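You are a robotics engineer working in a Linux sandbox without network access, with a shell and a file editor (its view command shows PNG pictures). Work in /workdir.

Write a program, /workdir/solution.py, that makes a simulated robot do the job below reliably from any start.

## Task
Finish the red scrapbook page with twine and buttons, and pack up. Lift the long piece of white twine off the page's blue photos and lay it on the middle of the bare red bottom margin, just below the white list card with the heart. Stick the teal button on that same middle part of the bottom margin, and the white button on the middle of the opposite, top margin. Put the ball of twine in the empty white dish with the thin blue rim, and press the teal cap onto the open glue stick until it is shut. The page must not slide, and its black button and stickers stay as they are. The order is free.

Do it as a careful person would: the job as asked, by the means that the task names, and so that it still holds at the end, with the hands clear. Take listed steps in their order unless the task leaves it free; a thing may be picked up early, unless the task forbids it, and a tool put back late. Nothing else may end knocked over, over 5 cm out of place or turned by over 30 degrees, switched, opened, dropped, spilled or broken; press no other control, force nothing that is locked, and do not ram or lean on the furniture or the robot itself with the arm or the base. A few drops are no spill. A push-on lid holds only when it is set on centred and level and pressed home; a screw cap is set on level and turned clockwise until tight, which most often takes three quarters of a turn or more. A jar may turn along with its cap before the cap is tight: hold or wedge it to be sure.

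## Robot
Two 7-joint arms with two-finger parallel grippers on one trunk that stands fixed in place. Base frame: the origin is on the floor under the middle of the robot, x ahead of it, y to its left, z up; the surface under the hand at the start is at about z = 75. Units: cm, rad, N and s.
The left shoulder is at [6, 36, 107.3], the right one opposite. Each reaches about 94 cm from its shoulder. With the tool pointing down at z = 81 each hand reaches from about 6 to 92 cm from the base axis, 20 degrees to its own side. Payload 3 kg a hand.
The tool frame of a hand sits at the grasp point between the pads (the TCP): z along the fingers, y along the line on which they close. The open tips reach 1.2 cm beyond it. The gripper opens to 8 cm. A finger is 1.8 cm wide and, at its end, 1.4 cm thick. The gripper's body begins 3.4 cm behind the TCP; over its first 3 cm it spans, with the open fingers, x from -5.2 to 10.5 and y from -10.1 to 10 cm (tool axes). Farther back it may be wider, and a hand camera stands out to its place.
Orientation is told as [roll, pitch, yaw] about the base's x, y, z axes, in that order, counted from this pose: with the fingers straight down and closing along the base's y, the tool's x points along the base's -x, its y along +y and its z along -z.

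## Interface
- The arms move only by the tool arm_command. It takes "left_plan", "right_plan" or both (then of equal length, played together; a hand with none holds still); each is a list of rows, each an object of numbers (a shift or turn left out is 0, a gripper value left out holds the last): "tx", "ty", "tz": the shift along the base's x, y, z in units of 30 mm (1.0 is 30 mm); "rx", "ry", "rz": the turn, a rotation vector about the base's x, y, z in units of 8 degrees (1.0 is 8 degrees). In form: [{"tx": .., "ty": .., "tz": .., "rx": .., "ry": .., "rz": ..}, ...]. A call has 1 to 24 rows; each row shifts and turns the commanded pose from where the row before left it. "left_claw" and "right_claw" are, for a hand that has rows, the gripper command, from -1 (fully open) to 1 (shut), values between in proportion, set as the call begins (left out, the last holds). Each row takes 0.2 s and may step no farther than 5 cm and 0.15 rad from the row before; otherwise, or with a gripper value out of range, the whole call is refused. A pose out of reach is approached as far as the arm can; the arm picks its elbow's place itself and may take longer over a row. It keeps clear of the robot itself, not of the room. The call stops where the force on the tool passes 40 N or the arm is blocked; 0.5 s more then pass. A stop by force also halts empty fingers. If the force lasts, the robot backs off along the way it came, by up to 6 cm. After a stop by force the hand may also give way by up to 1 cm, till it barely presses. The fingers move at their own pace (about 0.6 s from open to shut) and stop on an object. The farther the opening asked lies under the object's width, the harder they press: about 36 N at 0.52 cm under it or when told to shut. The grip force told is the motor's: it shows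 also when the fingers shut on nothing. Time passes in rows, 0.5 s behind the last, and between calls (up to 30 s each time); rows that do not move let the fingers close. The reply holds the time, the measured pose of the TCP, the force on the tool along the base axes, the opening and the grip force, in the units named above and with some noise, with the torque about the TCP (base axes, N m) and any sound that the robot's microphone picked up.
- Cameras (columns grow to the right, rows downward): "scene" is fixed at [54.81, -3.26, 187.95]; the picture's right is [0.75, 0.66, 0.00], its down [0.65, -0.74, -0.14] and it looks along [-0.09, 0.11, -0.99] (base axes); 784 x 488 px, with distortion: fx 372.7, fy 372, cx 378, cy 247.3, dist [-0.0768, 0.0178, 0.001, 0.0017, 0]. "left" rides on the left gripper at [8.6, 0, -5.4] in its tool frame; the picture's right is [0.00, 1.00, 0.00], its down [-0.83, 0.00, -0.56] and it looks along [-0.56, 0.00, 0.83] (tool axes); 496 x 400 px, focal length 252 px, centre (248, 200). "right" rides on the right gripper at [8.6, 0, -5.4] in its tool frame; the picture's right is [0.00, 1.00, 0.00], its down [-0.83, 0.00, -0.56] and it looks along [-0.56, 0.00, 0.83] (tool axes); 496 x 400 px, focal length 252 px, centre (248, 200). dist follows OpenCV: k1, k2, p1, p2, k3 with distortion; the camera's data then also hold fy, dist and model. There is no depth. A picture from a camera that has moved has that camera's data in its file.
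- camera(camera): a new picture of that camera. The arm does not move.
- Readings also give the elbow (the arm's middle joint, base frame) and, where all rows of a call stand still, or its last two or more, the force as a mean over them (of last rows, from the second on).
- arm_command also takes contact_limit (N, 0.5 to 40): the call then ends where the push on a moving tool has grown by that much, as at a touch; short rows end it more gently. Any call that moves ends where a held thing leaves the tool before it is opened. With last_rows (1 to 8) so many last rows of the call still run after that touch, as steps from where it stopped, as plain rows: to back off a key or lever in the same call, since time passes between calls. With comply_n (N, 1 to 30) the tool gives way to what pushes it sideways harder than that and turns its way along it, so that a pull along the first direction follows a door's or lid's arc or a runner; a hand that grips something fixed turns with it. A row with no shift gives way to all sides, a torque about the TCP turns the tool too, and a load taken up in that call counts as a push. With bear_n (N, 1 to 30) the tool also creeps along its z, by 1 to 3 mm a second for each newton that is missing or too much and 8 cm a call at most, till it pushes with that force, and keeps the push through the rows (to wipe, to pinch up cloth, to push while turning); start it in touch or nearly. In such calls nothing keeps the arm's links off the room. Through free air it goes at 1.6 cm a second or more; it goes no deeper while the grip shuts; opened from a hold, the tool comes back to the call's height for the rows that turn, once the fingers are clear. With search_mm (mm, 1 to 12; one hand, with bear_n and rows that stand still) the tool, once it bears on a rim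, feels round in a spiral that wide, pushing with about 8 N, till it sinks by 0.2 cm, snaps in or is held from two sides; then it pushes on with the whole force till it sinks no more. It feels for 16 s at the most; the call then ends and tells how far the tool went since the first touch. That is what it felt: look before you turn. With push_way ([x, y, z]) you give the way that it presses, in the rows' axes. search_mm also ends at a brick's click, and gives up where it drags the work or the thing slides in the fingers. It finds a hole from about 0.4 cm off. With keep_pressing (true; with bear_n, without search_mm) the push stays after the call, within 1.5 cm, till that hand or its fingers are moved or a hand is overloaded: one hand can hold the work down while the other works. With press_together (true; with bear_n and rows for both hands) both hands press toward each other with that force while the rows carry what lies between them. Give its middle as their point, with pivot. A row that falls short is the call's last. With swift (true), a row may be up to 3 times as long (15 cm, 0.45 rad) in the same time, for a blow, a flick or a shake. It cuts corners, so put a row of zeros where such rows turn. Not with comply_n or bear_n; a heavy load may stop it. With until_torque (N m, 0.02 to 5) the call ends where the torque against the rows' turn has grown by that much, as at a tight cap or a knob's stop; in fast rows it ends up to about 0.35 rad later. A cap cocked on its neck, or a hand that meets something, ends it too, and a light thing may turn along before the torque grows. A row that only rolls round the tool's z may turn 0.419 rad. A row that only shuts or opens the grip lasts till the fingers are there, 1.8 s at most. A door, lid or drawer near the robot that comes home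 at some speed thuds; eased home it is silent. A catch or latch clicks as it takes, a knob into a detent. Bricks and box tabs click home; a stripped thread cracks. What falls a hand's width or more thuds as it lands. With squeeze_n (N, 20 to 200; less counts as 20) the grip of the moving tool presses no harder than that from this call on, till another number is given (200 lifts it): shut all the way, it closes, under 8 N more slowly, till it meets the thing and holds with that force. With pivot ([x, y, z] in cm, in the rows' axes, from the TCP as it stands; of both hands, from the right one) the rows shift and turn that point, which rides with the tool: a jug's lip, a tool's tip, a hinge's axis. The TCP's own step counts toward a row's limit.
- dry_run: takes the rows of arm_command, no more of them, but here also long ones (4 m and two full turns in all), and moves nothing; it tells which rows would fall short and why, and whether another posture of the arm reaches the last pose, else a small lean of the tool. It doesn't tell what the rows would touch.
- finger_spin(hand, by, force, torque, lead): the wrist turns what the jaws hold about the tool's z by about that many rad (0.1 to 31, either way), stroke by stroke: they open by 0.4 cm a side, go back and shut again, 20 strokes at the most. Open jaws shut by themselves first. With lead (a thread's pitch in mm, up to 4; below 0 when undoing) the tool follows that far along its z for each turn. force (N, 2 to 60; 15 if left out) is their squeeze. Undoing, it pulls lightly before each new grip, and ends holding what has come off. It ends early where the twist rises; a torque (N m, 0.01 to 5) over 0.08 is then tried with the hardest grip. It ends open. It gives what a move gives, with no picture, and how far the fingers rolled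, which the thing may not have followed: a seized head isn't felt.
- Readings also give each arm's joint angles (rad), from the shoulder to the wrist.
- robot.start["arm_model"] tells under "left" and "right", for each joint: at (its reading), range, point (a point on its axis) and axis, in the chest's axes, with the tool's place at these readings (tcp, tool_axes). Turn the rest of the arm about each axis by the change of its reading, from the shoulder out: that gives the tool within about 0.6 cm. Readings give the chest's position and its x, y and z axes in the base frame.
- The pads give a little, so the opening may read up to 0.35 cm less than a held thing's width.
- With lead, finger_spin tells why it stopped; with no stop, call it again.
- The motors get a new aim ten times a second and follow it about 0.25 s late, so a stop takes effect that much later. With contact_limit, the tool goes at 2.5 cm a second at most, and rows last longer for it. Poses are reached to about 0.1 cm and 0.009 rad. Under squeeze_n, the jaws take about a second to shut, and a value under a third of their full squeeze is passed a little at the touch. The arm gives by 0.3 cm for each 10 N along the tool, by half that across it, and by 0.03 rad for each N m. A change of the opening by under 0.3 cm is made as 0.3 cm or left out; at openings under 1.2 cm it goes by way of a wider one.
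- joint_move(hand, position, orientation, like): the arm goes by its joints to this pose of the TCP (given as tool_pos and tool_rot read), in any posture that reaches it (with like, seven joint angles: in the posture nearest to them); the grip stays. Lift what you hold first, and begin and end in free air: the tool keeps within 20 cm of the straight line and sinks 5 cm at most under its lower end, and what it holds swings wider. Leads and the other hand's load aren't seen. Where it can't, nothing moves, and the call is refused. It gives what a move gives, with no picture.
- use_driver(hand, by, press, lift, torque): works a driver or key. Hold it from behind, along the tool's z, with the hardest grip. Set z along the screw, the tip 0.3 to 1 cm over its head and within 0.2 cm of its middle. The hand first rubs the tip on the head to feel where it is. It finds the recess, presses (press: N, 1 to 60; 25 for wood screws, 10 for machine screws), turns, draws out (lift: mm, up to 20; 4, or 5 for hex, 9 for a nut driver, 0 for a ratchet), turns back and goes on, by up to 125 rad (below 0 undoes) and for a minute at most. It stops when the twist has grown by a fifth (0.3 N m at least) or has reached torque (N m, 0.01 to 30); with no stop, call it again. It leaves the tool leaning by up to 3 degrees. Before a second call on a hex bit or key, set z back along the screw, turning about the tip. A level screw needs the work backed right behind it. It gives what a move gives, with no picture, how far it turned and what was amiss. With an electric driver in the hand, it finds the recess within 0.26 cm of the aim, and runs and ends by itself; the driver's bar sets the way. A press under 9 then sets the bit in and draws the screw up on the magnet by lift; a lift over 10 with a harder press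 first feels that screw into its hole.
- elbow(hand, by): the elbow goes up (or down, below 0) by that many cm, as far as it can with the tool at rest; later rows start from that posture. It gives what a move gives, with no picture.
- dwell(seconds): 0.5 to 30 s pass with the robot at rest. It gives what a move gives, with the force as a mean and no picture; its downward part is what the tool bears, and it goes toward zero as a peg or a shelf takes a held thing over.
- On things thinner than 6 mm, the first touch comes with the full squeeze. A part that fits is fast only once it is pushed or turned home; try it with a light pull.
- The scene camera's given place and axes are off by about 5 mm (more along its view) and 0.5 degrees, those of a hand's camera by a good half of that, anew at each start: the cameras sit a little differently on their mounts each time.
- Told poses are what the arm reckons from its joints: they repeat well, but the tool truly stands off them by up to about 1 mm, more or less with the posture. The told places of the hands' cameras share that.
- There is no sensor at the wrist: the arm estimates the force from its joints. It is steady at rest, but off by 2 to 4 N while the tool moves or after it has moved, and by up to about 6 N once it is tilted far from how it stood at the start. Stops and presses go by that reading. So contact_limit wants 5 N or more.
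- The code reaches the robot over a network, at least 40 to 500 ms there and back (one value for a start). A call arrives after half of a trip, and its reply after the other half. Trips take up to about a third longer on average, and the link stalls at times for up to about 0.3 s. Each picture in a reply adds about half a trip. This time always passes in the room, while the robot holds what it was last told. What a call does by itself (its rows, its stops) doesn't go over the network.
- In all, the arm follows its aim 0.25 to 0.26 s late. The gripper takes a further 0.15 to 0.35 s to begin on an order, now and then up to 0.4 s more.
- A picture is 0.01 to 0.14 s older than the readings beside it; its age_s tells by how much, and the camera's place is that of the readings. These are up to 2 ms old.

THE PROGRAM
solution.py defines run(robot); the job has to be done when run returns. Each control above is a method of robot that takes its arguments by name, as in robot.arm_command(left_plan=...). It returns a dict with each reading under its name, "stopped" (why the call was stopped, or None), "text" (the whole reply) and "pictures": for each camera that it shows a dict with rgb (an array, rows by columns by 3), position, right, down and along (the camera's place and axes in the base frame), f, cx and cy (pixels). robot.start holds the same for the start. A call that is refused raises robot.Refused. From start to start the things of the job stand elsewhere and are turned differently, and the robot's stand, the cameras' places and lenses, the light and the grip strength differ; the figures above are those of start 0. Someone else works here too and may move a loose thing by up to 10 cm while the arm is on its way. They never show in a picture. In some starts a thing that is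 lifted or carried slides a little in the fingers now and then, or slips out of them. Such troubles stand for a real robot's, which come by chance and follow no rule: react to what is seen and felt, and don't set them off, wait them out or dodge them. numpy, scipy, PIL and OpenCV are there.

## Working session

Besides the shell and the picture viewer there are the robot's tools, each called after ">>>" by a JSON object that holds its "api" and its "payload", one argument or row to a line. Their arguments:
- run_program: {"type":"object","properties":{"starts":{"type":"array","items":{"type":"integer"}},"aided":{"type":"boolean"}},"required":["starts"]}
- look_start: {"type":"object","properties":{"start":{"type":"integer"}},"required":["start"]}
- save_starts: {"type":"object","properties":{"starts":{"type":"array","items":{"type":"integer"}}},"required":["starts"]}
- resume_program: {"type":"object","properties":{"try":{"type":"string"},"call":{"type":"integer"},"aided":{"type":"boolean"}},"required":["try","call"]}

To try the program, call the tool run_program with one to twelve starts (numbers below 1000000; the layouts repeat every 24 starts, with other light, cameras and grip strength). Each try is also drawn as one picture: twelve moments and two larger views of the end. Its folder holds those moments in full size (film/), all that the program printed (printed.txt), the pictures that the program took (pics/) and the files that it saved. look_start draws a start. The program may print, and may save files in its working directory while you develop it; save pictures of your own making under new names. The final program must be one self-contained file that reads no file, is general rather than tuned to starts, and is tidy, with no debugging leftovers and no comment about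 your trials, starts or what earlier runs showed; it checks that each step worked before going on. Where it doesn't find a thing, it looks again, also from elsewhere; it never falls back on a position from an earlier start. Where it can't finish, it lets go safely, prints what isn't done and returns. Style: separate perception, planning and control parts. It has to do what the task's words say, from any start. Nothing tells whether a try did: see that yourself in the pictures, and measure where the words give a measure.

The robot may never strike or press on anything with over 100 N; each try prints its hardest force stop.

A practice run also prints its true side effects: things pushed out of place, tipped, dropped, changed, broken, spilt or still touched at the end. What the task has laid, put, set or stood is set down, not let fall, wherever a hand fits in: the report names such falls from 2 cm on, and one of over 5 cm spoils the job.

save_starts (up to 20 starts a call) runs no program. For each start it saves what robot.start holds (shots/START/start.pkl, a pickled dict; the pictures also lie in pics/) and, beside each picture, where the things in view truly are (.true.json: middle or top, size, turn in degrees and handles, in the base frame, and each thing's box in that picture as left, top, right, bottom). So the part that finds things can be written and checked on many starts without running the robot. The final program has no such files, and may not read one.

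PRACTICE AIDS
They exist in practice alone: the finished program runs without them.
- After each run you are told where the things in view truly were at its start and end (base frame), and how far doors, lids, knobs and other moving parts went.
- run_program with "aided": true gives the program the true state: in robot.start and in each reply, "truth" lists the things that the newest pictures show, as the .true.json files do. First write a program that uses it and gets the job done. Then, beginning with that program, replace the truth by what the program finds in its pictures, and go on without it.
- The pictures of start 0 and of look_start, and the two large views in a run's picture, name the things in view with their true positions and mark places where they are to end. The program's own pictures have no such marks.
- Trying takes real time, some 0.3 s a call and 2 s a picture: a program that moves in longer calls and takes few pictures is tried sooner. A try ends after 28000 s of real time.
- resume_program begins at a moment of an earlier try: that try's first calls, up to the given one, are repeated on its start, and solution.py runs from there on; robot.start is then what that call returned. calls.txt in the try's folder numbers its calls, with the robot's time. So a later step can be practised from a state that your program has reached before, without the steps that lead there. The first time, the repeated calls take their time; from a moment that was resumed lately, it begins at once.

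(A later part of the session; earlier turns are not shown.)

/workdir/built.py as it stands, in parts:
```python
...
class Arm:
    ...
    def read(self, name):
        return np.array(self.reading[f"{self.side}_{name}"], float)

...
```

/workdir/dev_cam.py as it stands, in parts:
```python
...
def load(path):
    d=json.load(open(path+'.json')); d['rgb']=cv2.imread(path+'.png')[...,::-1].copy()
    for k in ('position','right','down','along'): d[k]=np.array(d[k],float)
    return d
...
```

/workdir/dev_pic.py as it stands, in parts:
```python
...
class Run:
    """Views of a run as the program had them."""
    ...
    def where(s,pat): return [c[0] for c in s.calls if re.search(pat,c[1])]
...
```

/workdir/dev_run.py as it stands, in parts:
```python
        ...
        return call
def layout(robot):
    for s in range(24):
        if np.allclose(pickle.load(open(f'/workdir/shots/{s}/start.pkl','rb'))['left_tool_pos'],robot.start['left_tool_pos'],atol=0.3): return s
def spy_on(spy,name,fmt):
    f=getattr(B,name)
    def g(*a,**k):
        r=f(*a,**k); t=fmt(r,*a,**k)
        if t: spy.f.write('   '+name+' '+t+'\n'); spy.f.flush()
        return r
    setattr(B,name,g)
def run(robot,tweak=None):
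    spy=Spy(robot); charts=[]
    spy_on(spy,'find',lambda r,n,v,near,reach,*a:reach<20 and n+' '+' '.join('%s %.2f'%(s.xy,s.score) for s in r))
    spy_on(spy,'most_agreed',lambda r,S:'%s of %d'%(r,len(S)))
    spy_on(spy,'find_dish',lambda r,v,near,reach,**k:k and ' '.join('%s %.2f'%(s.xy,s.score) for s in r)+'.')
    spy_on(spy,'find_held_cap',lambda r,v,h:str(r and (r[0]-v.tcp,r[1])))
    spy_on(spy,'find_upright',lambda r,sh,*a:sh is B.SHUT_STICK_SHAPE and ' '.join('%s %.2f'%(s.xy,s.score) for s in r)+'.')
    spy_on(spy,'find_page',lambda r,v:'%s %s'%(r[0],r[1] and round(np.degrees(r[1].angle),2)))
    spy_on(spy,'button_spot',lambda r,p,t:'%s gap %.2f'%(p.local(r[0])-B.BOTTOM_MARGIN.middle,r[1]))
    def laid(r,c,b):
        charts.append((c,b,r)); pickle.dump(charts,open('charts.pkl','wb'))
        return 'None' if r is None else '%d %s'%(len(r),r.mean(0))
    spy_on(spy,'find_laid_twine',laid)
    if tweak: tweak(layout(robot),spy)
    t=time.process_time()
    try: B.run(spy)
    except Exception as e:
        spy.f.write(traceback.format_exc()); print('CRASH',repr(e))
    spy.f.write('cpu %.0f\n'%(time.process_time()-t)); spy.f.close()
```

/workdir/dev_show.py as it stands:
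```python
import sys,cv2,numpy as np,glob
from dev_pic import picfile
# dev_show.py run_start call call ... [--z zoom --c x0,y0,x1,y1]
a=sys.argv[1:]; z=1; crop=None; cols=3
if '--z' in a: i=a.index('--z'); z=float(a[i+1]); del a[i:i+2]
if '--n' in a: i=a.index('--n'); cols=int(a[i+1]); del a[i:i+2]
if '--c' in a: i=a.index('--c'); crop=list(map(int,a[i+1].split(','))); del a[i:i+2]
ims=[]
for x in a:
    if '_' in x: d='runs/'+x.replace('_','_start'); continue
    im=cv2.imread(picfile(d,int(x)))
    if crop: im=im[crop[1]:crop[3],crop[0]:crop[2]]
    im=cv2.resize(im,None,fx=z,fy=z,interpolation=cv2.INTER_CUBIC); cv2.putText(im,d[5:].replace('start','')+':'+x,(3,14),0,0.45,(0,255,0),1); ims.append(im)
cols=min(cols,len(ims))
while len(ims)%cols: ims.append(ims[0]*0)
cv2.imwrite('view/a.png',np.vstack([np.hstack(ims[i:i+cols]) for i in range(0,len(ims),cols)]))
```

```bash
cd /workdir && python - <<'E'
s=open('dev_run.py').read()
a=s.index('def layout'); b=s.index('def spy_on')
s=s[:a]+'''def ticket():
    import os
    for n in range(999):
        try: os.mkdir(f'/tmp/tickets/{n}'); return n
        except FileExistsError: pass
        except Exception: return int(np.random.default_rng().integers(999))
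'''+s[b:]
s=s.replace("    if tweak: tweak(layout(robot),spy)\n","").replace("    try: B.run(spy)\n","    try:\n        if tweak: tweak(ticket(),spy)\n        B.run(spy)\n")
open('dev_run.py','w').write(s)
E
cat > solution.py <<'E'
import sys; sys.path.insert(0,'/workdir')
import dev_run, built as B
V=[(9,8.5,0),(9,8.5,0),(8,8.5,0),(7,8.5,0),(9.8,8.5,0),(9,7,0),(9,10,0),(9,8.5,-0.3),(9,8.5,0.3),(8,7,0),(9,8.5,0.6),(8,10,0)]
def tweak(n,spy):
    v=V[n%len(V)]; B.PINCH_FROM_END,B.LAY_RUN,B.LAY_TURN=v; spy.f.write(f'variant {v}\n')
def run(robot): dev_run.run(robot,tweak)
E
rm -rf /tmp/tickets; mkdir -m 777 /tmp/tickets; mkdir -p /tmp/t && cd /tmp/t && python -c "
import sys,pickle; sys.path.insert(0,'/workdir'); import solution
class R:
    class Refused(Exception): pass
    start=pickle.load(open('/workdir/shots/0/start.pkl','rb'))
solution.run(R())"; head -3 log.txt; rm -rf /tmp/tickets/*
```

```text
CRASH AttributeError("'R' object has no attribute 'arm_command'")
variant (9, 8.5, 0)
1 arm_command REFUSED 'R' object has no attribute 'arm_command'
Traceback (most recent call last):
```

>>> {"api": "run_program", "payload": {
  "starts": [49],
  "aided": true
}}

```text
start 49: the program ran to its end; ended at 450 s after 219 calls; force stops 0; side effects: none; picture: runs/019_start49/film.png
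truly, at the start (base frame, cm): long piece of twine middle [72.8, -18.0, 75.5]; page bottom margin top [61.8, -9.5, 75.0], turned -95.0 degrees; self-adhesive button middle [51.8, -29.2, 75.3], turned -123.0 degrees; page top margin top [87.5, -15.4, 75.0], turned -95.0 degrees; self-adhesive button middle [40.5, -1.6, 75.3], turned 165.0 degrees; ball of twine middle [47.7, 20.2, 78.3], turned 154.0 degrees; bead dish middle [44.1, 42.9, 76.2], turned 176.0 degrees; glue stick middle [38.2, -34.8, 79.1], turned -122.0 degrees; glue stick cap middle [47.0, -39.0, 76.7], turned -90.0 degrees; paper film frame middle [68.2, 20.6, 75.3], its own corners [[66.7, 21.2, 75.2], [67.1, 19.4, 75.2], [69.6, 20.1, 75.3], [69.2, 21.9, 75.3]], 100% lying open; round paper tag middle [67.7, 22.9, 75.3], its own corners [[65.7, 24.8, 75.2], [65.7, 20.8, 75.3], [69.7, 21.0, 75.4], [69.7, 25.1, 75.3]], 100% lying open; paper pennant middle [64.6, 21.7, 75.2], its own corners [[63.3, 21.7, 75.2], [63.3, 21.5, 75.2], [66.3, 20.5, 75.3], [65.4, 23.1, 75.2]], 100% lying open; paper camera middle [64.3, 21.2, 75.2], its own corners [[62.5, 23.4, 75.2], [61.4, 20.8, 75.2], [66.1, 19.0, 75.2], [67.2, 21.5, 75.3]], 100% lying open; paper clock face middle [64.5, 21.6, 75.1], its own corners [[63.1, 23.0, 75.1], [63.1, 20.1, 75.1], [66.0, 20.2, 75.2], [66.0, 23.1, 75.2]], 100% lying open; film strip paper middle [64.3, 19.0, 75.0], its own corners [[61.6, 19.8, 75.0], [62.7, 16.6, 75.0], [67.0, 18.1, 75.0], [66.0, 21.4, 75.0]], 100% lying open; white tape roll middle [64.4, 26.8, 75.7], turned -90.0 degrees
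truly, at the end (base frame, cm): long piece of twine middle [63.8, -8.4, 75.2]; page bottom margin top [61.9, -9.6, 75.0], turned -95.0 degrees; self-adhesive button middle [87.6, -15.0, 75.3], turned 63.0 degrees; page top margin top [87.7, -15.2, 75.0], turned -95.0 degrees; self-adhesive button middle [62.0, -8.9, 75.3], turned -155.0 degrees; ball of twine middle [44.2, 42.9, 79.1], turned -176.0 degrees; bead dish middle [44.1, 42.9, 76.2], turned 176.0 degrees; glue stick middle [38.2, -34.8, 79.1], turned -122.0 degrees; glue stick cap middle [47.1, -38.6, 76.7], turned -90.0 degrees
To shut the glue stick: the cap does not show between the fingers.
To shut the glue stick: the cap does not show between the fingers.
To shut the glue stick: the cap does not show between the fingers.
To stick on the white button: the fingertips did not meet the white button.
Not done: shut the glue stick.
```

```bash
cd /workdir; python dev_log.py 019_49 0 999 'line_up|held|laid_tw|spot|find_page'; python dev_log.py 019_49 168 219 'Q|.' | cut -c1-140 | grep -v "approach\|cam\|grip"; python dev_show.py 019_49 $(python -c "
from dev_pic import *; R=Run('019_49'); print(R.where('line_up')[0],*R.where('page_view')[1:], *R.where('stick_button/look')[1:2],R.where('is_stuck')[-1])")
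```

```text
57 line_up_cap/look cam r cap[38.2,-34.6,86.2]
 find_held_cap None
81 line_up_cap/look cam r cap[38.2,-34.7,86.2]
 find_held_cap None
105 line_up_cap/look cam r cap[38.2,-34.7,86.2]
 find_held_cap None
 find_page [ 74.56 -11.4 ] -5.33
 find_laid_twine 100 [63.88 -7.54]
 button_spot [-0. -0.] gap 0.77
 find white button [ 51.81 -28.95] 0.97
 find white button [ 51.78 -28.96] 0.97
171 pick_up/descend r13 {cl8.0} t344.1 p[51.65 -29.05 77.48] F[0.3 1.2 2.7] w4.6 q[0.1 -0.1 0.9]
172 pick_up/lower_to_touch r22 {cl5.0} t348.1 p[51.67 -29.03 76.5] F[-0.8 -0.1 4.5] w4.6 q[0.1 -0.1 0.9] TOUCH17
173 pick_up/back_off r3 t349.2 p[51.66 -29.04 76.6] F[-1.4 -0.3 4.4] w4.6 q[0.1 -0.1 0.9]
175 pick_up/carry r5 t352.3 p[51.69 -29.01 78.55] F[0.6 -0.8 1.9] w2.9 q[0.1 -0.1 0.9]
176 pick_up/carry r24 t357.7 p[87.71 -14.88 78.56] F[-1.9 0.2 0.3] w2.9 q[0.6 -0.8 0.6]
177 pick_up/carry r2 t358.6 p[87.69 -14.86 78.54] F[-2.3 0.3 0.1] w2.9 q[0.6 -0.8 0.6]
178 set_down/lower_to_touch r24 {cl5.0} t364.0 p[87.64 -14.85 76.83] F[-0.9 -0.7 1.9] w2.9 q[0.6 -0.8 0.6]
179 set_down/lower_to_touch r18 {cl5.0} t366.1 p[87.71 -14.85 76.7] F[-1.3 0.1 2.1] w2.9 q[0.6 -0.8 0.6] TOUCH8
181 stick_button/let_go r10 t369.6 p[87.67 -14.81 81.66] F[-2.1 -0.7 0.9] w3.91 q[0.6 -0.8 0.6]
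 find white button [ 87.64 -14.74] 0.51
185 stick_button/descend r11 {cl8.0} t374.6 p[87.75 -14.74 78.05] F[-2.1 1.3 1.7] w0.0 q[0.6 -0.8 0.6]
186 stick_button/lower_to_touch r20 {cl5.0} t379.1 p[87.82 -14.75 77.07] F[-2.8 -0.2 5.1] w0.0 q[0.6 -0.8 0.6]
188 recover/back_off r21 t385.2 p[87.76 -14.75 89.95] F[-0.8 0.1 -0.5] w0.99 q[0.6 -0.8 0.7]
189 go_to_rest/travel r24 t390.6 p[46.15 -48.08 105.55] F[-0.9 1.8 0.5] w0.99 q[0.3 0.1 1.1]
190 go_to_rest/travel r7 t392.5 p[37.92 -49.99 108.3] F[0. -0.2 1.6] w0.99 q[0.2 0.1 1.1]
191 choose_transfer/travel r24 t398.2 p[87.62 -14.72 81.74] F[-1.7 -0.1 -0.7] w0.99 q[0.4 -1.1 0.6]
192 choose_transfer/travel r2 t399.1 p[87.64 -14.77 81.76] F[-1.6 -0.5 -0.3] w0.99 q[0.4 -1.1 0.6]
193 choose_transfer/reaches dry r4 every row is in reach
 find white button [ 87.63 -14.75] 0.78
 find white button [ 87.65 -14.73] 0.75
198 pick_up/descend r12 {cl8.0} t404.8 p[87.49 -14.65 77.64] F[-3.2 0.8 1.3] w4.6 q[0.4 -1.2 0.6]
199 pick_up/lower_to_touch r24 {cl5.0} t409.6 p[87.54 -14.74 76.57] F[-1.7 1.2 2.7] w4.6 q[0.4 -1.2 0.6] TOUCH21
200 pick_up/back_off r3 t410.7 p[87.5 -14.7 76.65] F[-2.3 0.6 -0.1] w4.6 q[0.4 -1.2 0.6]
202 pick_up/carry r5 t413.7 p[87.52 -14.7 78.64] F[-0.3 2.2 0.] w2.88 q[0.4 -1.2 0.6]
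203 pick_up/carry r3 t414.8 p[87.44 -14.84 78.61] F[-1.7 1.4 -0.9] w2.88 q[0.4 -1.1 0.6]
204 set_down/lower_to_touch r24 {cl5.0} t420.2 p[87.38 -14.9 76.92] F[-1.4 1.3 -0.3] w2.88 q[0.4 -1.2 0.6]
205 set_down/lower_to_touch r19 {cl5.0} t422.6 p[87.41 -14.85 76.64] F[-3.1 1.3 0.2] w2.88 q[0.4 -1.1 0.6] TOUCH9
207 stick_button/let_go r10 t426.1 p[87.42 -14.85 81.59] F[-1. 1.3 -0.8] w3.89 q[0.4 -1.1 0.6]
 find white button [ 87.58 -14.74] 0.69
211 stick_button/descend r11 {cl8.0} t431.5 p[87.51 -14.8 78.09] F[-1.3 0.2 0.4] w0.0 q[0.4 -1.1 0.6]
212 stick_button/lower_to_touch r20 {cl5.0} t435.7 p[87.52 -14.81 77.11] F[-1.3 1.7 2.5] w0.0 q[0.3 -1.1 0.6] TOUCH18
213 stick_button/press r8 {'bear_n': 10.0} t437.8 p[87.57 -14.78 77.07] F[-1.1 1.7 9.6] w0.0 q[0.3 -1.1 0.6]
214 stick_button/back_off r8 t440.0 p[87.49 -14.81 80.46] F[-3.3 2.7 -1.4] w0.0 q[0.4 -1.1 0.6]
215 look_down_on/travel r10 t442.5 p[83.01 -12.02 80.74] F[-1.3 1.8 2.1] w0.0 q[0.3 -1.1 0.7]
 find white button [ 87.54 -14.73] 0.51
218 go_to_rest/travel r24 t449.3 p[37.89 -50.05 108.31] F[0.2 1.2 -0.9] w8.0 q[0.1 0.1 1.1]
219 go_to_rest/travel r3 t450.5 p[37.96 -50. 108.22] F[0. 2.5 0.4] w8.0 q[0.1 0.1 1.1]
cpu 21
```

View /workdir/view/a.png

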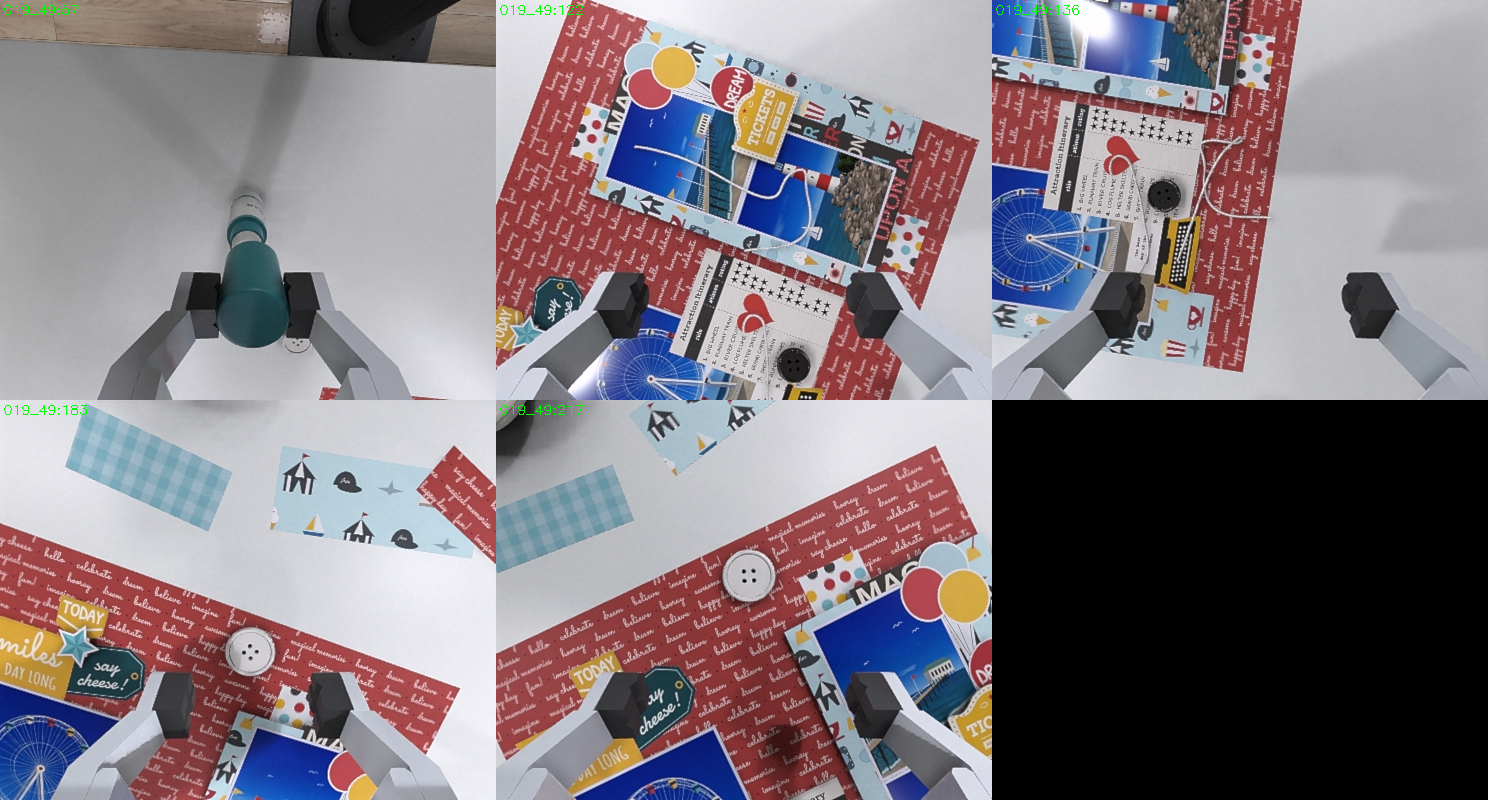

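```bash
cd /workdir && wc -l src/* && cat dev_build.sh && cat src/0_head* src/1_see*
```

```text
   73 src/0_head.py
  376 src/1_see.py
  148 src/2_page.py
  274 src/3_plan.py
  131 src/4_control.py
  406 src/5_job.py
 1408 total
#!/bin/bash
cd /workdir; cat src/[0-9]_*.py > built.py
"""Finish the scrapbook page with twine and buttons, and pack up.

The file has four parts: perception (pictures to places), planning (places to hand poses),
control (poses to arm commands) and the job, which uses the three step by step.
Lengths are in cm, angles in rad, and all places are in the robot's base frame.
"""
import itertools
from collections import namedtuple
from functools import partial

import cv2
import numpy as np
from scipy.optimize import least_squares
from scipy.spatial.transform import Rotation

TABLE = 75.0            # height of the table top
TIP = 1.2               # the fingertips reach this far beyond the TCP
OPEN = 8.0              # widest opening of a gripper
UP = np.array([0.0, 0.0, 1.0])

Size = namedtuple("Size", "radius height")
SIZES = {
    "ball": Size(3.6, 6.6),
    "dish": Size(5.5, 2.4),
    "stick": Size(1.2, 8.2),
    "cap": Size(1.22, 3.5),
    "teal button": Size(1.15, 0.55),
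    "white button": Size(1.5, 0.55),
}
CAP_SEAT = 6.2          # height of the stick's collar, on which the shut cap sits
DISH_FLOOR = TABLE + 0.8
PAGE_TOP = TABLE + 0.05
TWINE_LENGTH = 22.0
TRACE_STEP = 0.2        # between the points of the twine's line

# Parts of the page, in its own axes (toward its top, toward its left) from its middle.
Patch = namedtuple("Patch", "middle half")
PAGE_HALF = 15.25
LIST_CARD = Patch(np.array([-4.5, 2.3]), np.array([4.5, 3.5]))
PHOTOS = Patch(np.array([-0.5, -7.5]), np.array([9.5, 3.5]))
BOTTOM_MARGIN = Patch(np.array([-12.95, 1.3]), np.array([2.2, 5.5]))
TOP_MARGIN = Patch(np.array([13.15, -2.25]), np.array([1.6, 6.0]))


def at(xy, height):
    """The point, or points, at that height over xy."""
    xy = np.asarray(xy, float)[..., :2]
    return np.concatenate([xy, np.full(xy.shape[:-1] + (1,), height)], axis=-1)


def heading(angle):
    """The level unit vector, or vectors, of that angle."""
    return np.stack([np.cos(angle), np.sin(angle)], axis=-1)


def distance(a, b):
    return np.linalg.norm(np.asarray(a, float) - np.asarray(b, float), axis=-1)


def wrapped(angle):
    return (angle + np.pi) % (2 * np.pi) - np.pi


def compass(count):
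    """So many level unit vectors, evenly spread."""
    return heading(np.arange(count) * 2 * np.pi / count)


def tool_axes(rotation):
    """The tool's x, y and z (columns) for an orientation as the robot counts it."""
    return rotation.as_matrix() @ np.diag([-1.0, 1.0, -1.0])


# ======================================================================================
# Perception: cameras
# ======================================================================================

class HandCamera:
    """What is known of a hand's camera: its seat on the hand and its colour cast."""

    SEAT = np.array([8.6, 0.0, -5.37])
    SEAT_AXES = np.array([[0.0, 1.0, 0.0], [-0.8268, 0.0, -0.5625], [-0.5625, 0.0, 0.8268]])
    # Points of a pad (tool axes, y from its inner face) that make its outline in a picture.
    PAD_INSIDE, PAD_TIP, PAD_HEEL = (-0.17, -0.14, 1.03), (0.6, 0.6, 1.21), (-0.96, 0.6, -0.45)

    def __init__(self):
        self.slip = np.zeros(3)     # true seat less told seat, in the camera's axes
        self.white = np.full(3, 160.0, np.float32)

    def calibrate(self, pictures):
        """Takes white from the table and the true seat from where the open pads show."""
        stack = np.array([p["rgb"] for p in pictures], np.float32)
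        pixels = stack[:, :240:3, ::3].reshape(-1, 3)
        brightest = pixels.max(axis=1)
        table = (np.ptp(pixels, axis=1) < 0.3 * brightest) & (brightest > 50) & (brightest < 245)
        if table.any():
            self.white = np.median(pixels[table], axis=0)
        backlit = stack.mean(axis=-1).max(axis=0)

        def outline(slip):
            self.slip = slip
            view = View(pictures[0], self, OPEN)
            marks = []
            for sign in (-1, 1):
                local = [(x, sign * (y + OPEN / 2), z)
                         for x, y, z in (self.PAD_INSIDE, self.PAD_TIP, self.PAD_HEEL)]
                inside, tip, heel = view.project(view.from_tool(local))
                marks += [inside[0], tip[1], heel[1]]
            return np.array(marks)

        told = outline(np.zeros(3))
        seen = np.r_[self._pad_edges(backlit, *told[:3], 1), self._pad_edges(backlit, *told[3:], -1)]
        fit = least_squares(lambda slip: np.r_[(outline(slip) - seen) / 0.5, slip / 0.3],
                            np.zeros(3), loss="soft_l1")
        trusted = np.abs(fit.fun[:6]).max() < 6
        self.slip = fit.x if trusted else np.zeros(3)
        return trusted

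    @staticmethod
    def _pad_edges(grey, inside, tip, heel, inward):
        """The innermost column and the first and last row of a dark pad near those given."""
        zoom = 4
        left, top = int(inside - 20 * inward) - 45, int(tip) - 28
        window = cv2.resize(grey[top:int(heel) + 28, left:left + 90], None, fx=zoom, fy=zoom,
                            interpolation=cv2.INTER_CUBIC)
        dark = (window < np.percentile(window, (10, 75)).mean()).astype(np.uint8)
        _, labels, stats, _ = cv2.connectedComponentsWithStats(
            cv2.morphologyEx(dark, cv2.MORPH_OPEN, np.ones((9, 9))))
        if len(stats) < 2:
            return np.zeros(3)
        pad = labels == 1 + stats[1:, cv2.CC_STAT_AREA].argmax()
        columns = np.flatnonzero(pad.any(axis=0))
        edge = columns[-1] if inward > 0 else columns[0]
        strip = np.take(pad, edge - inward * np.arange(14 * zoom, 19 * zoom), axis=1, mode="clip")
        first = np.median(strip.argmax(axis=0))
        last = len(pad) - np.median(strip[::-1].argmax(axis=0))
        return np.array([edge + (inward > 0), first, last]) / zoom + (left, top, top) - 0.5


class View:
    """A picture of a hand's camera, with the geometry to measure in it."""

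    def __init__(self, picture, camera, opening):
        told = np.array(picture["position"], float)
        self.axes = np.array([picture[name] for name in ("right", "down", "along")], float)
        self.origin = told + camera.slip @ self.axes
        self.focal = picture["f"]
        self.centre = np.array([picture["cx"], picture["cy"]]) - 0.5
        self.tool = self.axes.T @ camera.SEAT_AXES
        self.tcp = told - self.tool @ camera.SEAT
        self.colour = np.asarray(picture["rgb"], np.float32) / camera.white
        self.clear = np.ones(self.colour.shape[:2], np.uint8)      # 0 where fingers hide the room
        for sign in (-1, 1):
            pad = list(itertools.product((-1.0, 1.0), (-0.05, 1.55), (-0.6, 1.3)))
            root = list(itertools.product((-1.3, 1.3), (0.0, 3.0), (-3.4,)))
            self.hide(self.from_tool((np.array(pad + root) + (0, opening / 2, 0)) * (1, sign, 1)))

    def from_tool(self, points):
        return self.tcp + np.asarray(points, float) @ self.tool.T

    def project(self, points):
        local = (np.asarray(points, float) - self.origin) @ self.axes.T
        return self.focal * local[..., :2] / np.maximum(local[..., 2:], 0.5) + self.centre

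    def on_plane(self, pixel, height):
        """Where the ray through a pixel meets the level plane at that height."""
        ray = np.append((np.asarray(pixel) - self.centre) / self.focal, 1.0) @ self.axes
        return (self.origin + ray * (height - self.origin[2]) / min(ray[2], -0.05))[:2]

    def scale_at(self, point):
        """Pixels to the cm at a point."""
        return self.focal / max((point - self.origin) @ self.axes[2], 0.5)

    def frames(self, points):
        """Whether all these points lie within the picture."""
        pixels = self.project(points)
        return bool(((pixels > 3) & (pixels < np.array(self.clear.shape[::-1]) - 4)).all())

    def hide(self, points):
        """Marks what lies behind the convex body with these corners as unseen."""
        hull = cv2.convexHull(np.round(self.project(points)).astype(np.int32))
        cv2.fillConvexPoly(self.clear, hull, 0)
        cv2.polylines(self.clear, [hull], True, 0, 3)


class Chart:
    """What a view shows of a level plane, redrawn to scale from straight above."""

    def __init__(self, view, middle, half, height, scale, axes=np.eye(2)):
        self.middle, self.scale, self.axes = np.asarray(middle, float), scale, axes
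        self.mid_cell = np.round(np.broadcast_to(half, 2) * scale).astype(int)
        cells = np.moveaxis(np.indices(2 * self.mid_cell + 1), 0, -1)
        self.places = self.place(cells)
        pixels = np.clip(view.project(at(self.places, height)), -9, 9999).astype(np.float32)
        self.colour = cv2.remap(view.colour, pixels, None, cv2.INTER_LINEAR,
                                borderMode=cv2.BORDER_REPLICATE)
        self.seen = cv2.remap(view.clear, pixels, None, cv2.INTER_NEAREST).astype(np.float32)
        self.light = np.log(np.maximum(self.colour.mean(axis=-1), 0) + 0.03)

    def place(self, cell):
        return self.middle + (np.asarray(cell) - self.mid_cell) / self.scale @ self.axes

    def cell(self, xy):
        return (np.asarray(xy) - self.middle) @ self.axes.T * self.scale + self.mid_cell

    def blur(self, image, sigma):
        return cv2.GaussianBlur(image, (0, 0), sigma * self.scale)

    def shifted(self, image, offset):
        """In each cell, the image's value that far (in the chart's axes) from the cell."""
        matrix = np.float32([[1, 0, -offset[1] * self.scale], [0, 1, -offset[0] * self.scale]])
        return cv2.warpAffine(image, matrix, image.shape[::-1])

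    def ring_mean(self, image, inner, outer):
        """In each cell, the mean over what is seen of the ring round it."""
        reach = int(np.ceil(outer * self.scale))
        radius = np.hypot(*np.ogrid[-reach:reach + 1, -reach:reach + 1]) / self.scale
        ring = ((radius >= inner) & (radius <= outer)).astype(np.float32)
        total, count = (cv2.filter2D(part, -1, ring / ring.sum(), borderType=cv2.BORDER_CONSTANT)
                        for part in (image.astype(np.float32) * self.seen, self.seen))
        return total / np.maximum(count, 0.05)

    def rim(self, image, bright, dark, step, least_seen, worst=-1):
        """In each cell, how much of the way round it the image falls by `step` between two radii."""
        image = self.blur(image, 0.05)
        votes = count = 0
        for way in compass(32):
            seen = self.shifted(self.seen, way * bright) * self.shifted(self.seen, way * dark)
            fall = self.shifted(image, way * bright) - self.shifted(image, way * dark)
            votes, count = votes + seen * np.clip(fall / step, worst, 1), count + seen
        return votes / np.maximum(count, 32 * least_seen)

    def centre_of(self, image, cell, reach):
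        """The middle, finer than a cell, of the image's peak within reach of a cell."""
        near = distance(self.places, self.place(cell)) <= reach
        weight = np.maximum(image[near] - 0.5 * (image[near].max() + np.median(image[near])), 1e-9)
        return weight @ self.places[near] / weight.sum()

    def peaks(self, score, least, apart=2.0, most=4):
        """The cells of the highest separate peaks, with their scores."""
        score = score.copy()
        for _ in range(most):
            cell = np.unravel_index(score.argmax(), score.shape)
            if score[cell] < least:
                return
            yield cell, float(score[cell])
            score[distance(self.places, self.place(cell)) < apart] = 0


def ramp(value, none, full):
    """0 at `none`, 1 at `full` and beyond."""
    return np.clip((value - none) / (full - none), 0, 1)


def saturation(colour):
    return np.ptp(colour, axis=-1) / (colour.max(axis=-1) + 0.05)


def tealness(colour):
    """About 0 on grey and blue, 0.4 and more on teal, whatever the light."""
    red, green, blue = np.moveaxis(colour, -1, 0)
    return (np.minimum(green, blue) - red - np.abs(green - blue)) / (green + 0.08)


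def redness(colour):
    red, green, blue = np.moveaxis(colour, -1, 0)
    return (red - np.maximum(green, blue) - np.abs(green - blue)) / (red + 0.08)


# ======================================================================================
# Perception: the loose things
# ======================================================================================

Sighting = namedtuple("Sighting", "xy score")


def find_ball(view, near, reach, foot=TABLE):
    """The ball shows the dark hole in its tan core, amid pale and finely wound twine."""
    chart = Chart(view, near, reach + 3.0, foot + SIZES["ball"].height - 0.1, 10)
    tan = (chart.colour[..., 0] - chart.colour[..., 2]) / (chart.colour[..., 0] + 0.05)
    depth = chart.ring_mean(chart.light, 0.9, 1.3) - chart.ring_mean(chart.light, 0.0, 0.45)
    grain = chart.ring_mean(np.abs(chart.light - chart.blur(chart.light, 0.3)), 2.0, 2.8)
    score = (chart.rim(chart.light, 0.95, 0.35, 0.4, least_seen=0.9)
             * ramp(depth, 0.4, 0.7)
             * ramp(chart.ring_mean(tan, 0.9, 1.3) - chart.ring_mean(tan, 2.0, 2.8), 0.01, 0.06)
             * ramp(chart.ring_mean(saturation(chart.colour), 1.0, 2.8), 0.22, 0.14)
             * ramp(grain, 0.01, 0.03))
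    edge = chart.ring_mean(chart.light, 0.66, 0.9) - chart.ring_mean(chart.light, 0.42, 0.66)
    return [Sighting(chart.centre_of(edge, cell, 0.6), value) for cell, value in chart.peaks(score, 0.6)]


def find_dish(view, near, reach, least_seen=0.85, empty=True):
    """The dish shows a thin dark rim; while it is empty, round a plain white inside."""
    radius, height = SIZES["dish"]
    chart = Chart(view, near, reach + radius + 0.5, TABLE + height, 8)
    inward = chart.rim(chart.light, radius - 0.4, radius - 0.08, 0.1, least_seen, worst=0)
    outward = chart.rim(chart.light, radius + 0.25, radius - 0.08, 0.1, least_seen, worst=0)
    if empty:
        grain = np.abs(chart.light - chart.blur(chart.light, 0.4))
        score = ((inward + 0.3 * outward)
                 * ramp(chart.ring_mean(saturation(chart.colour), 0.0, radius - 0.5), 0.25, 0.15)
                 * ramp(chart.ring_mean(grain, 0.0, radius - 0.8), 0.07, 0.04)
                 * ramp(chart.ring_mean(chart.light, 0.0, radius - 0.5), -1.2, -0.8))
    else:
        score = 0.6 * (inward + outward)
    return [Sighting(chart.centre_of(score, cell, 0.6), min(value, 1.0))
            for cell, value in chart.peaks(score, 0.65)]


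def button_holes(chart):
    """In each cell, how well four dark holes in a plain face match, from 0 to 1."""
    reach = int(0.8 * chart.scale)
    places = np.moveaxis(np.mgrid[-reach:reach + 1, -reach:reach + 1], 0, -1) / chart.scale
    face = (np.linalg.norm(places, axis=-1) <= 0.8).astype(np.float32)
    light = chart.light - chart.blur(chart.light, 0.6)
    mean = cv2.filter2D(light, -1, face / face.sum())
    spread = np.sqrt(np.maximum(cv2.filter2D(light ** 2, -1, face / face.sum()) - mean ** 2, 0))
    best = np.zeros_like(light)
    for turn in np.arange(6) * np.pi / 12:
        holes = 0.36 * heading(turn + np.arange(4) * np.pi / 2)
        model = -sum(np.exp(-0.5 * (distance(places, hole) / 0.13) ** 2) for hole in holes)
        model = (model - model[face > 0].mean()) * face
        model /= np.sqrt((model ** 2).sum() * face.sum())
        best = np.maximum(best, cv2.filter2D(light, -1, model.astype(np.float32)))
    return best / np.hypot(spread, 0.008) * cv2.erode(chart.seen, np.ones((reach, reach)))


def find_button(name, view, near, reach, foot=TABLE):
    """A button shows four holes in a round face of its colour."""
    radius, height = SIZES[name]
    chart = Chart(view, near, reach + 2.5, foot + height - 0.05, 12)
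    holes = button_holes(chart)
    if name == "teal button":
        teal = tealness(chart.colour)
        face = (chart.rim(teal, radius - 0.35, radius + 0.45, 0.1, least_seen=0.5)
                * ramp(chart.ring_mean(teal, 0.0, radius - 0.2), 0.1, 0.25))
    else:
        face = (chart.rim(chart.light, radius - 0.45, radius + 0.15, 0.05, least_seen=0.5)
                * ramp(chart.ring_mean(saturation(chart.colour), 0.0, radius - 0.3), 0.2, 0.12)
                * ramp(chart.ring_mean(np.abs(chart.light - chart.blur(chart.light, 0.25)), 0.75, 1.1),
                       0.07, 0.04))
    score = ramp(holes, 0.2, 0.75) * face
    return [Sighting(chart.centre_of(holes, cell, 0.3), value) for cell, value in chart.peaks(score, 0.45)]


# Stacked cylinders (radius, from, to, whether teal), the farthest from a camera above first.
CAP_SHAPE = [(SIZES["cap"].radius, 0.0, SIZES["cap"].height, True)]
STICK_SHAPE = [(1.18, CAP_SEAT - 0.15, CAP_SEAT + 0.05, True), (0.92, CAP_SEAT, 7.5, True),
               (0.8, 7.5, SIZES["stick"].height, False)]
SHUT_STICK_SHAPE = [(SIZES["cap"].radius, CAP_SEAT - 0.15, CAP_SEAT + SIZES["cap"].height, True)]


def cylinder(foot, axis, radius, low, high):
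    """Points on the two end rims of a cylinder."""
    across = np.linalg.svd(axis[None])[2][1:]
    rim = foot + radius * compass(32) @ across
    return np.vstack([rim + low * axis, rim + high * axis])


def fit_teal(view, shape, pose, guess):
    """Fits the outline of a teal thing. `pose` makes its foot and axis of the unknowns.

    Gives the unknowns and the overlap (0 to 1) of the seen and the drawn outline.
    """
    zoom, unknowns = 4, np.array(guess, float)
    corners = view.project(np.vstack([cylinder(*pose(unknowns), *part[:3]) for part in shape]))
    scale = view.scale_at(pose(unknowns)[0] + shape[0][2] * pose(unknowns)[1])
    limit = np.array(view.clear.shape[::-1])
    low = np.clip(corners.min(axis=0) - 1.5 * scale, 0, limit).astype(int)
    high = np.clip(corners.max(axis=0) + 1.5 * scale, 0, limit).astype(int)
    if (high - low).min() < 8:
        return unknowns, 0.0
    window = np.s_[low[1]:high[1], low[0]:high[0]]
    clear, teal = view.clear[window], ramp(tealness(view.colour[window]), 0.07, 0.27)

    def drawn(values):
        canvas = np.zeros((high - low)[::-1] * zoom, np.uint8)
        for *part, is_teal in shape:
            points = (view.project(cylinder(*pose(values), *part)) - low + 0.5) * zoom - 0.5
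            hull = cv2.convexHull(np.round(np.clip(points, -9999, 9999) * 16).astype(np.int32))
            cv2.fillConvexPoly(canvas, hull, 255 * is_teal, shift=4)
        return cv2.resize(canvas, tuple(high - low), interpolation=cv2.INTER_AREA) / np.float32(255)

    for softness in (0.4, 0.4, 0.2, 0.2, 0.1, 0.1, 0.05, 0.05):
        def soft(image):
            return cv2.GaussianBlur(image * clear, (0, 0), max(softness * scale, 0.8)).ravel()

        slopes = np.stack([soft(drawn(unknowns + step) - drawn(unknowns - step)) / 0.1
                           for step in 0.05 * np.eye(len(unknowns))], axis=1)
        change = np.linalg.solve(slopes.T @ slopes + np.eye(len(unknowns)),
                                 slopes.T @ soft(teal - drawn(unknowns)))
        unknowns += np.clip(change, -0.5, 0.5)
    model = drawn(unknowns)
    around = clear * cv2.dilate(model, np.ones((2 * int(0.5 * scale) + 1,) * 2))
    union = max((np.maximum(model, teal) * around).sum(), 0.5 * model.sum(), 1.0)
    return unknowns, float((np.minimum(model, teal) * clear).sum() / union)


def teal_blobs(view, height, near, reach):
    """The places, at that height, of the teal blobs that may be a cap or a collar."""
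    teal = (cv2.GaussianBlur(tealness(view.colour), (0, 0), 0.8) > 0.22).astype(np.uint8) * view.clear
    _, _, stats, middles = cv2.connectedComponentsWithStats(teal)
    for area, middle in zip(stats[1:, cv2.CC_STAT_AREA], middles[1:]):
        xy = view.on_plane(middle, height)
        if distance(xy, near) < reach + 1 and 0.4 < area / view.scale_at(at(xy, height)) ** 2 < 30:
            yield xy


def find_upright(shape, view, near, reach):
    """An upright thing on the table with teal parts of that shape."""
    height = TABLE + (shape[0][1] + max(part[2] for part in shape if part[3])) / 2
    fits = [fit_teal(view, shape, lambda xy: (at(xy, TABLE), UP), guess)
            for guess in teal_blobs(view, height, near, reach)]
    return [Sighting(xy, overlap) for xy, overlap in fits
            if overlap > 0.55 and view.frames(cylinder(at(xy, TABLE), UP, *shape[0][:3]))]


def find_held_cap(view, hold):
    """The foot and the axis of a cap that was gripped that high over its foot, or None."""
    radius, height = SIZES["cap"]
    foot = view.tcp - hold * UP
    view.hide(cylinder(foot, UP, radius + 0.3, height - 0.3, height + 0.3))     # its top may gleam
    xy, overlap = fit_teal(view, CAP_SHAPE, lambda xy: (at(xy, foot[2]), UP), foot[:2])
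    return (at(xy, foot[2]), UP) if overlap > 0.7 else None


def find(name, view, near, reach, foot=TABLE):
    """All sightings of a loose thing within reach of a place, the best first."""
    if name == "ball":
        found = find_ball(view, near, reach, foot)
    elif name == "dish":
        found = find_dish(view, near, reach)
    elif name in ("cap", "stick"):
        found = find_upright(CAP_SHAPE if name == "cap" else STICK_SHAPE, view, near, reach)
    else:
        found = find_button(name, view, near, reach, foot)
    return sorted((s for s in found if distance(s.xy, near) <= reach), key=lambda s: -s.score)


def most_agreed(sightings):
    """The place that the sightings of several views support best, or None."""
    if not sightings:
        return None
    places = np.array([s.xy for s in sightings])
    support = (distance(places[:, None], places[None]) < 1.5) * np.array([s.score for s in sightings]) ** 4
    best = support[support.sum(axis=1).argmax()]
    return best @ places / best.sum()
```

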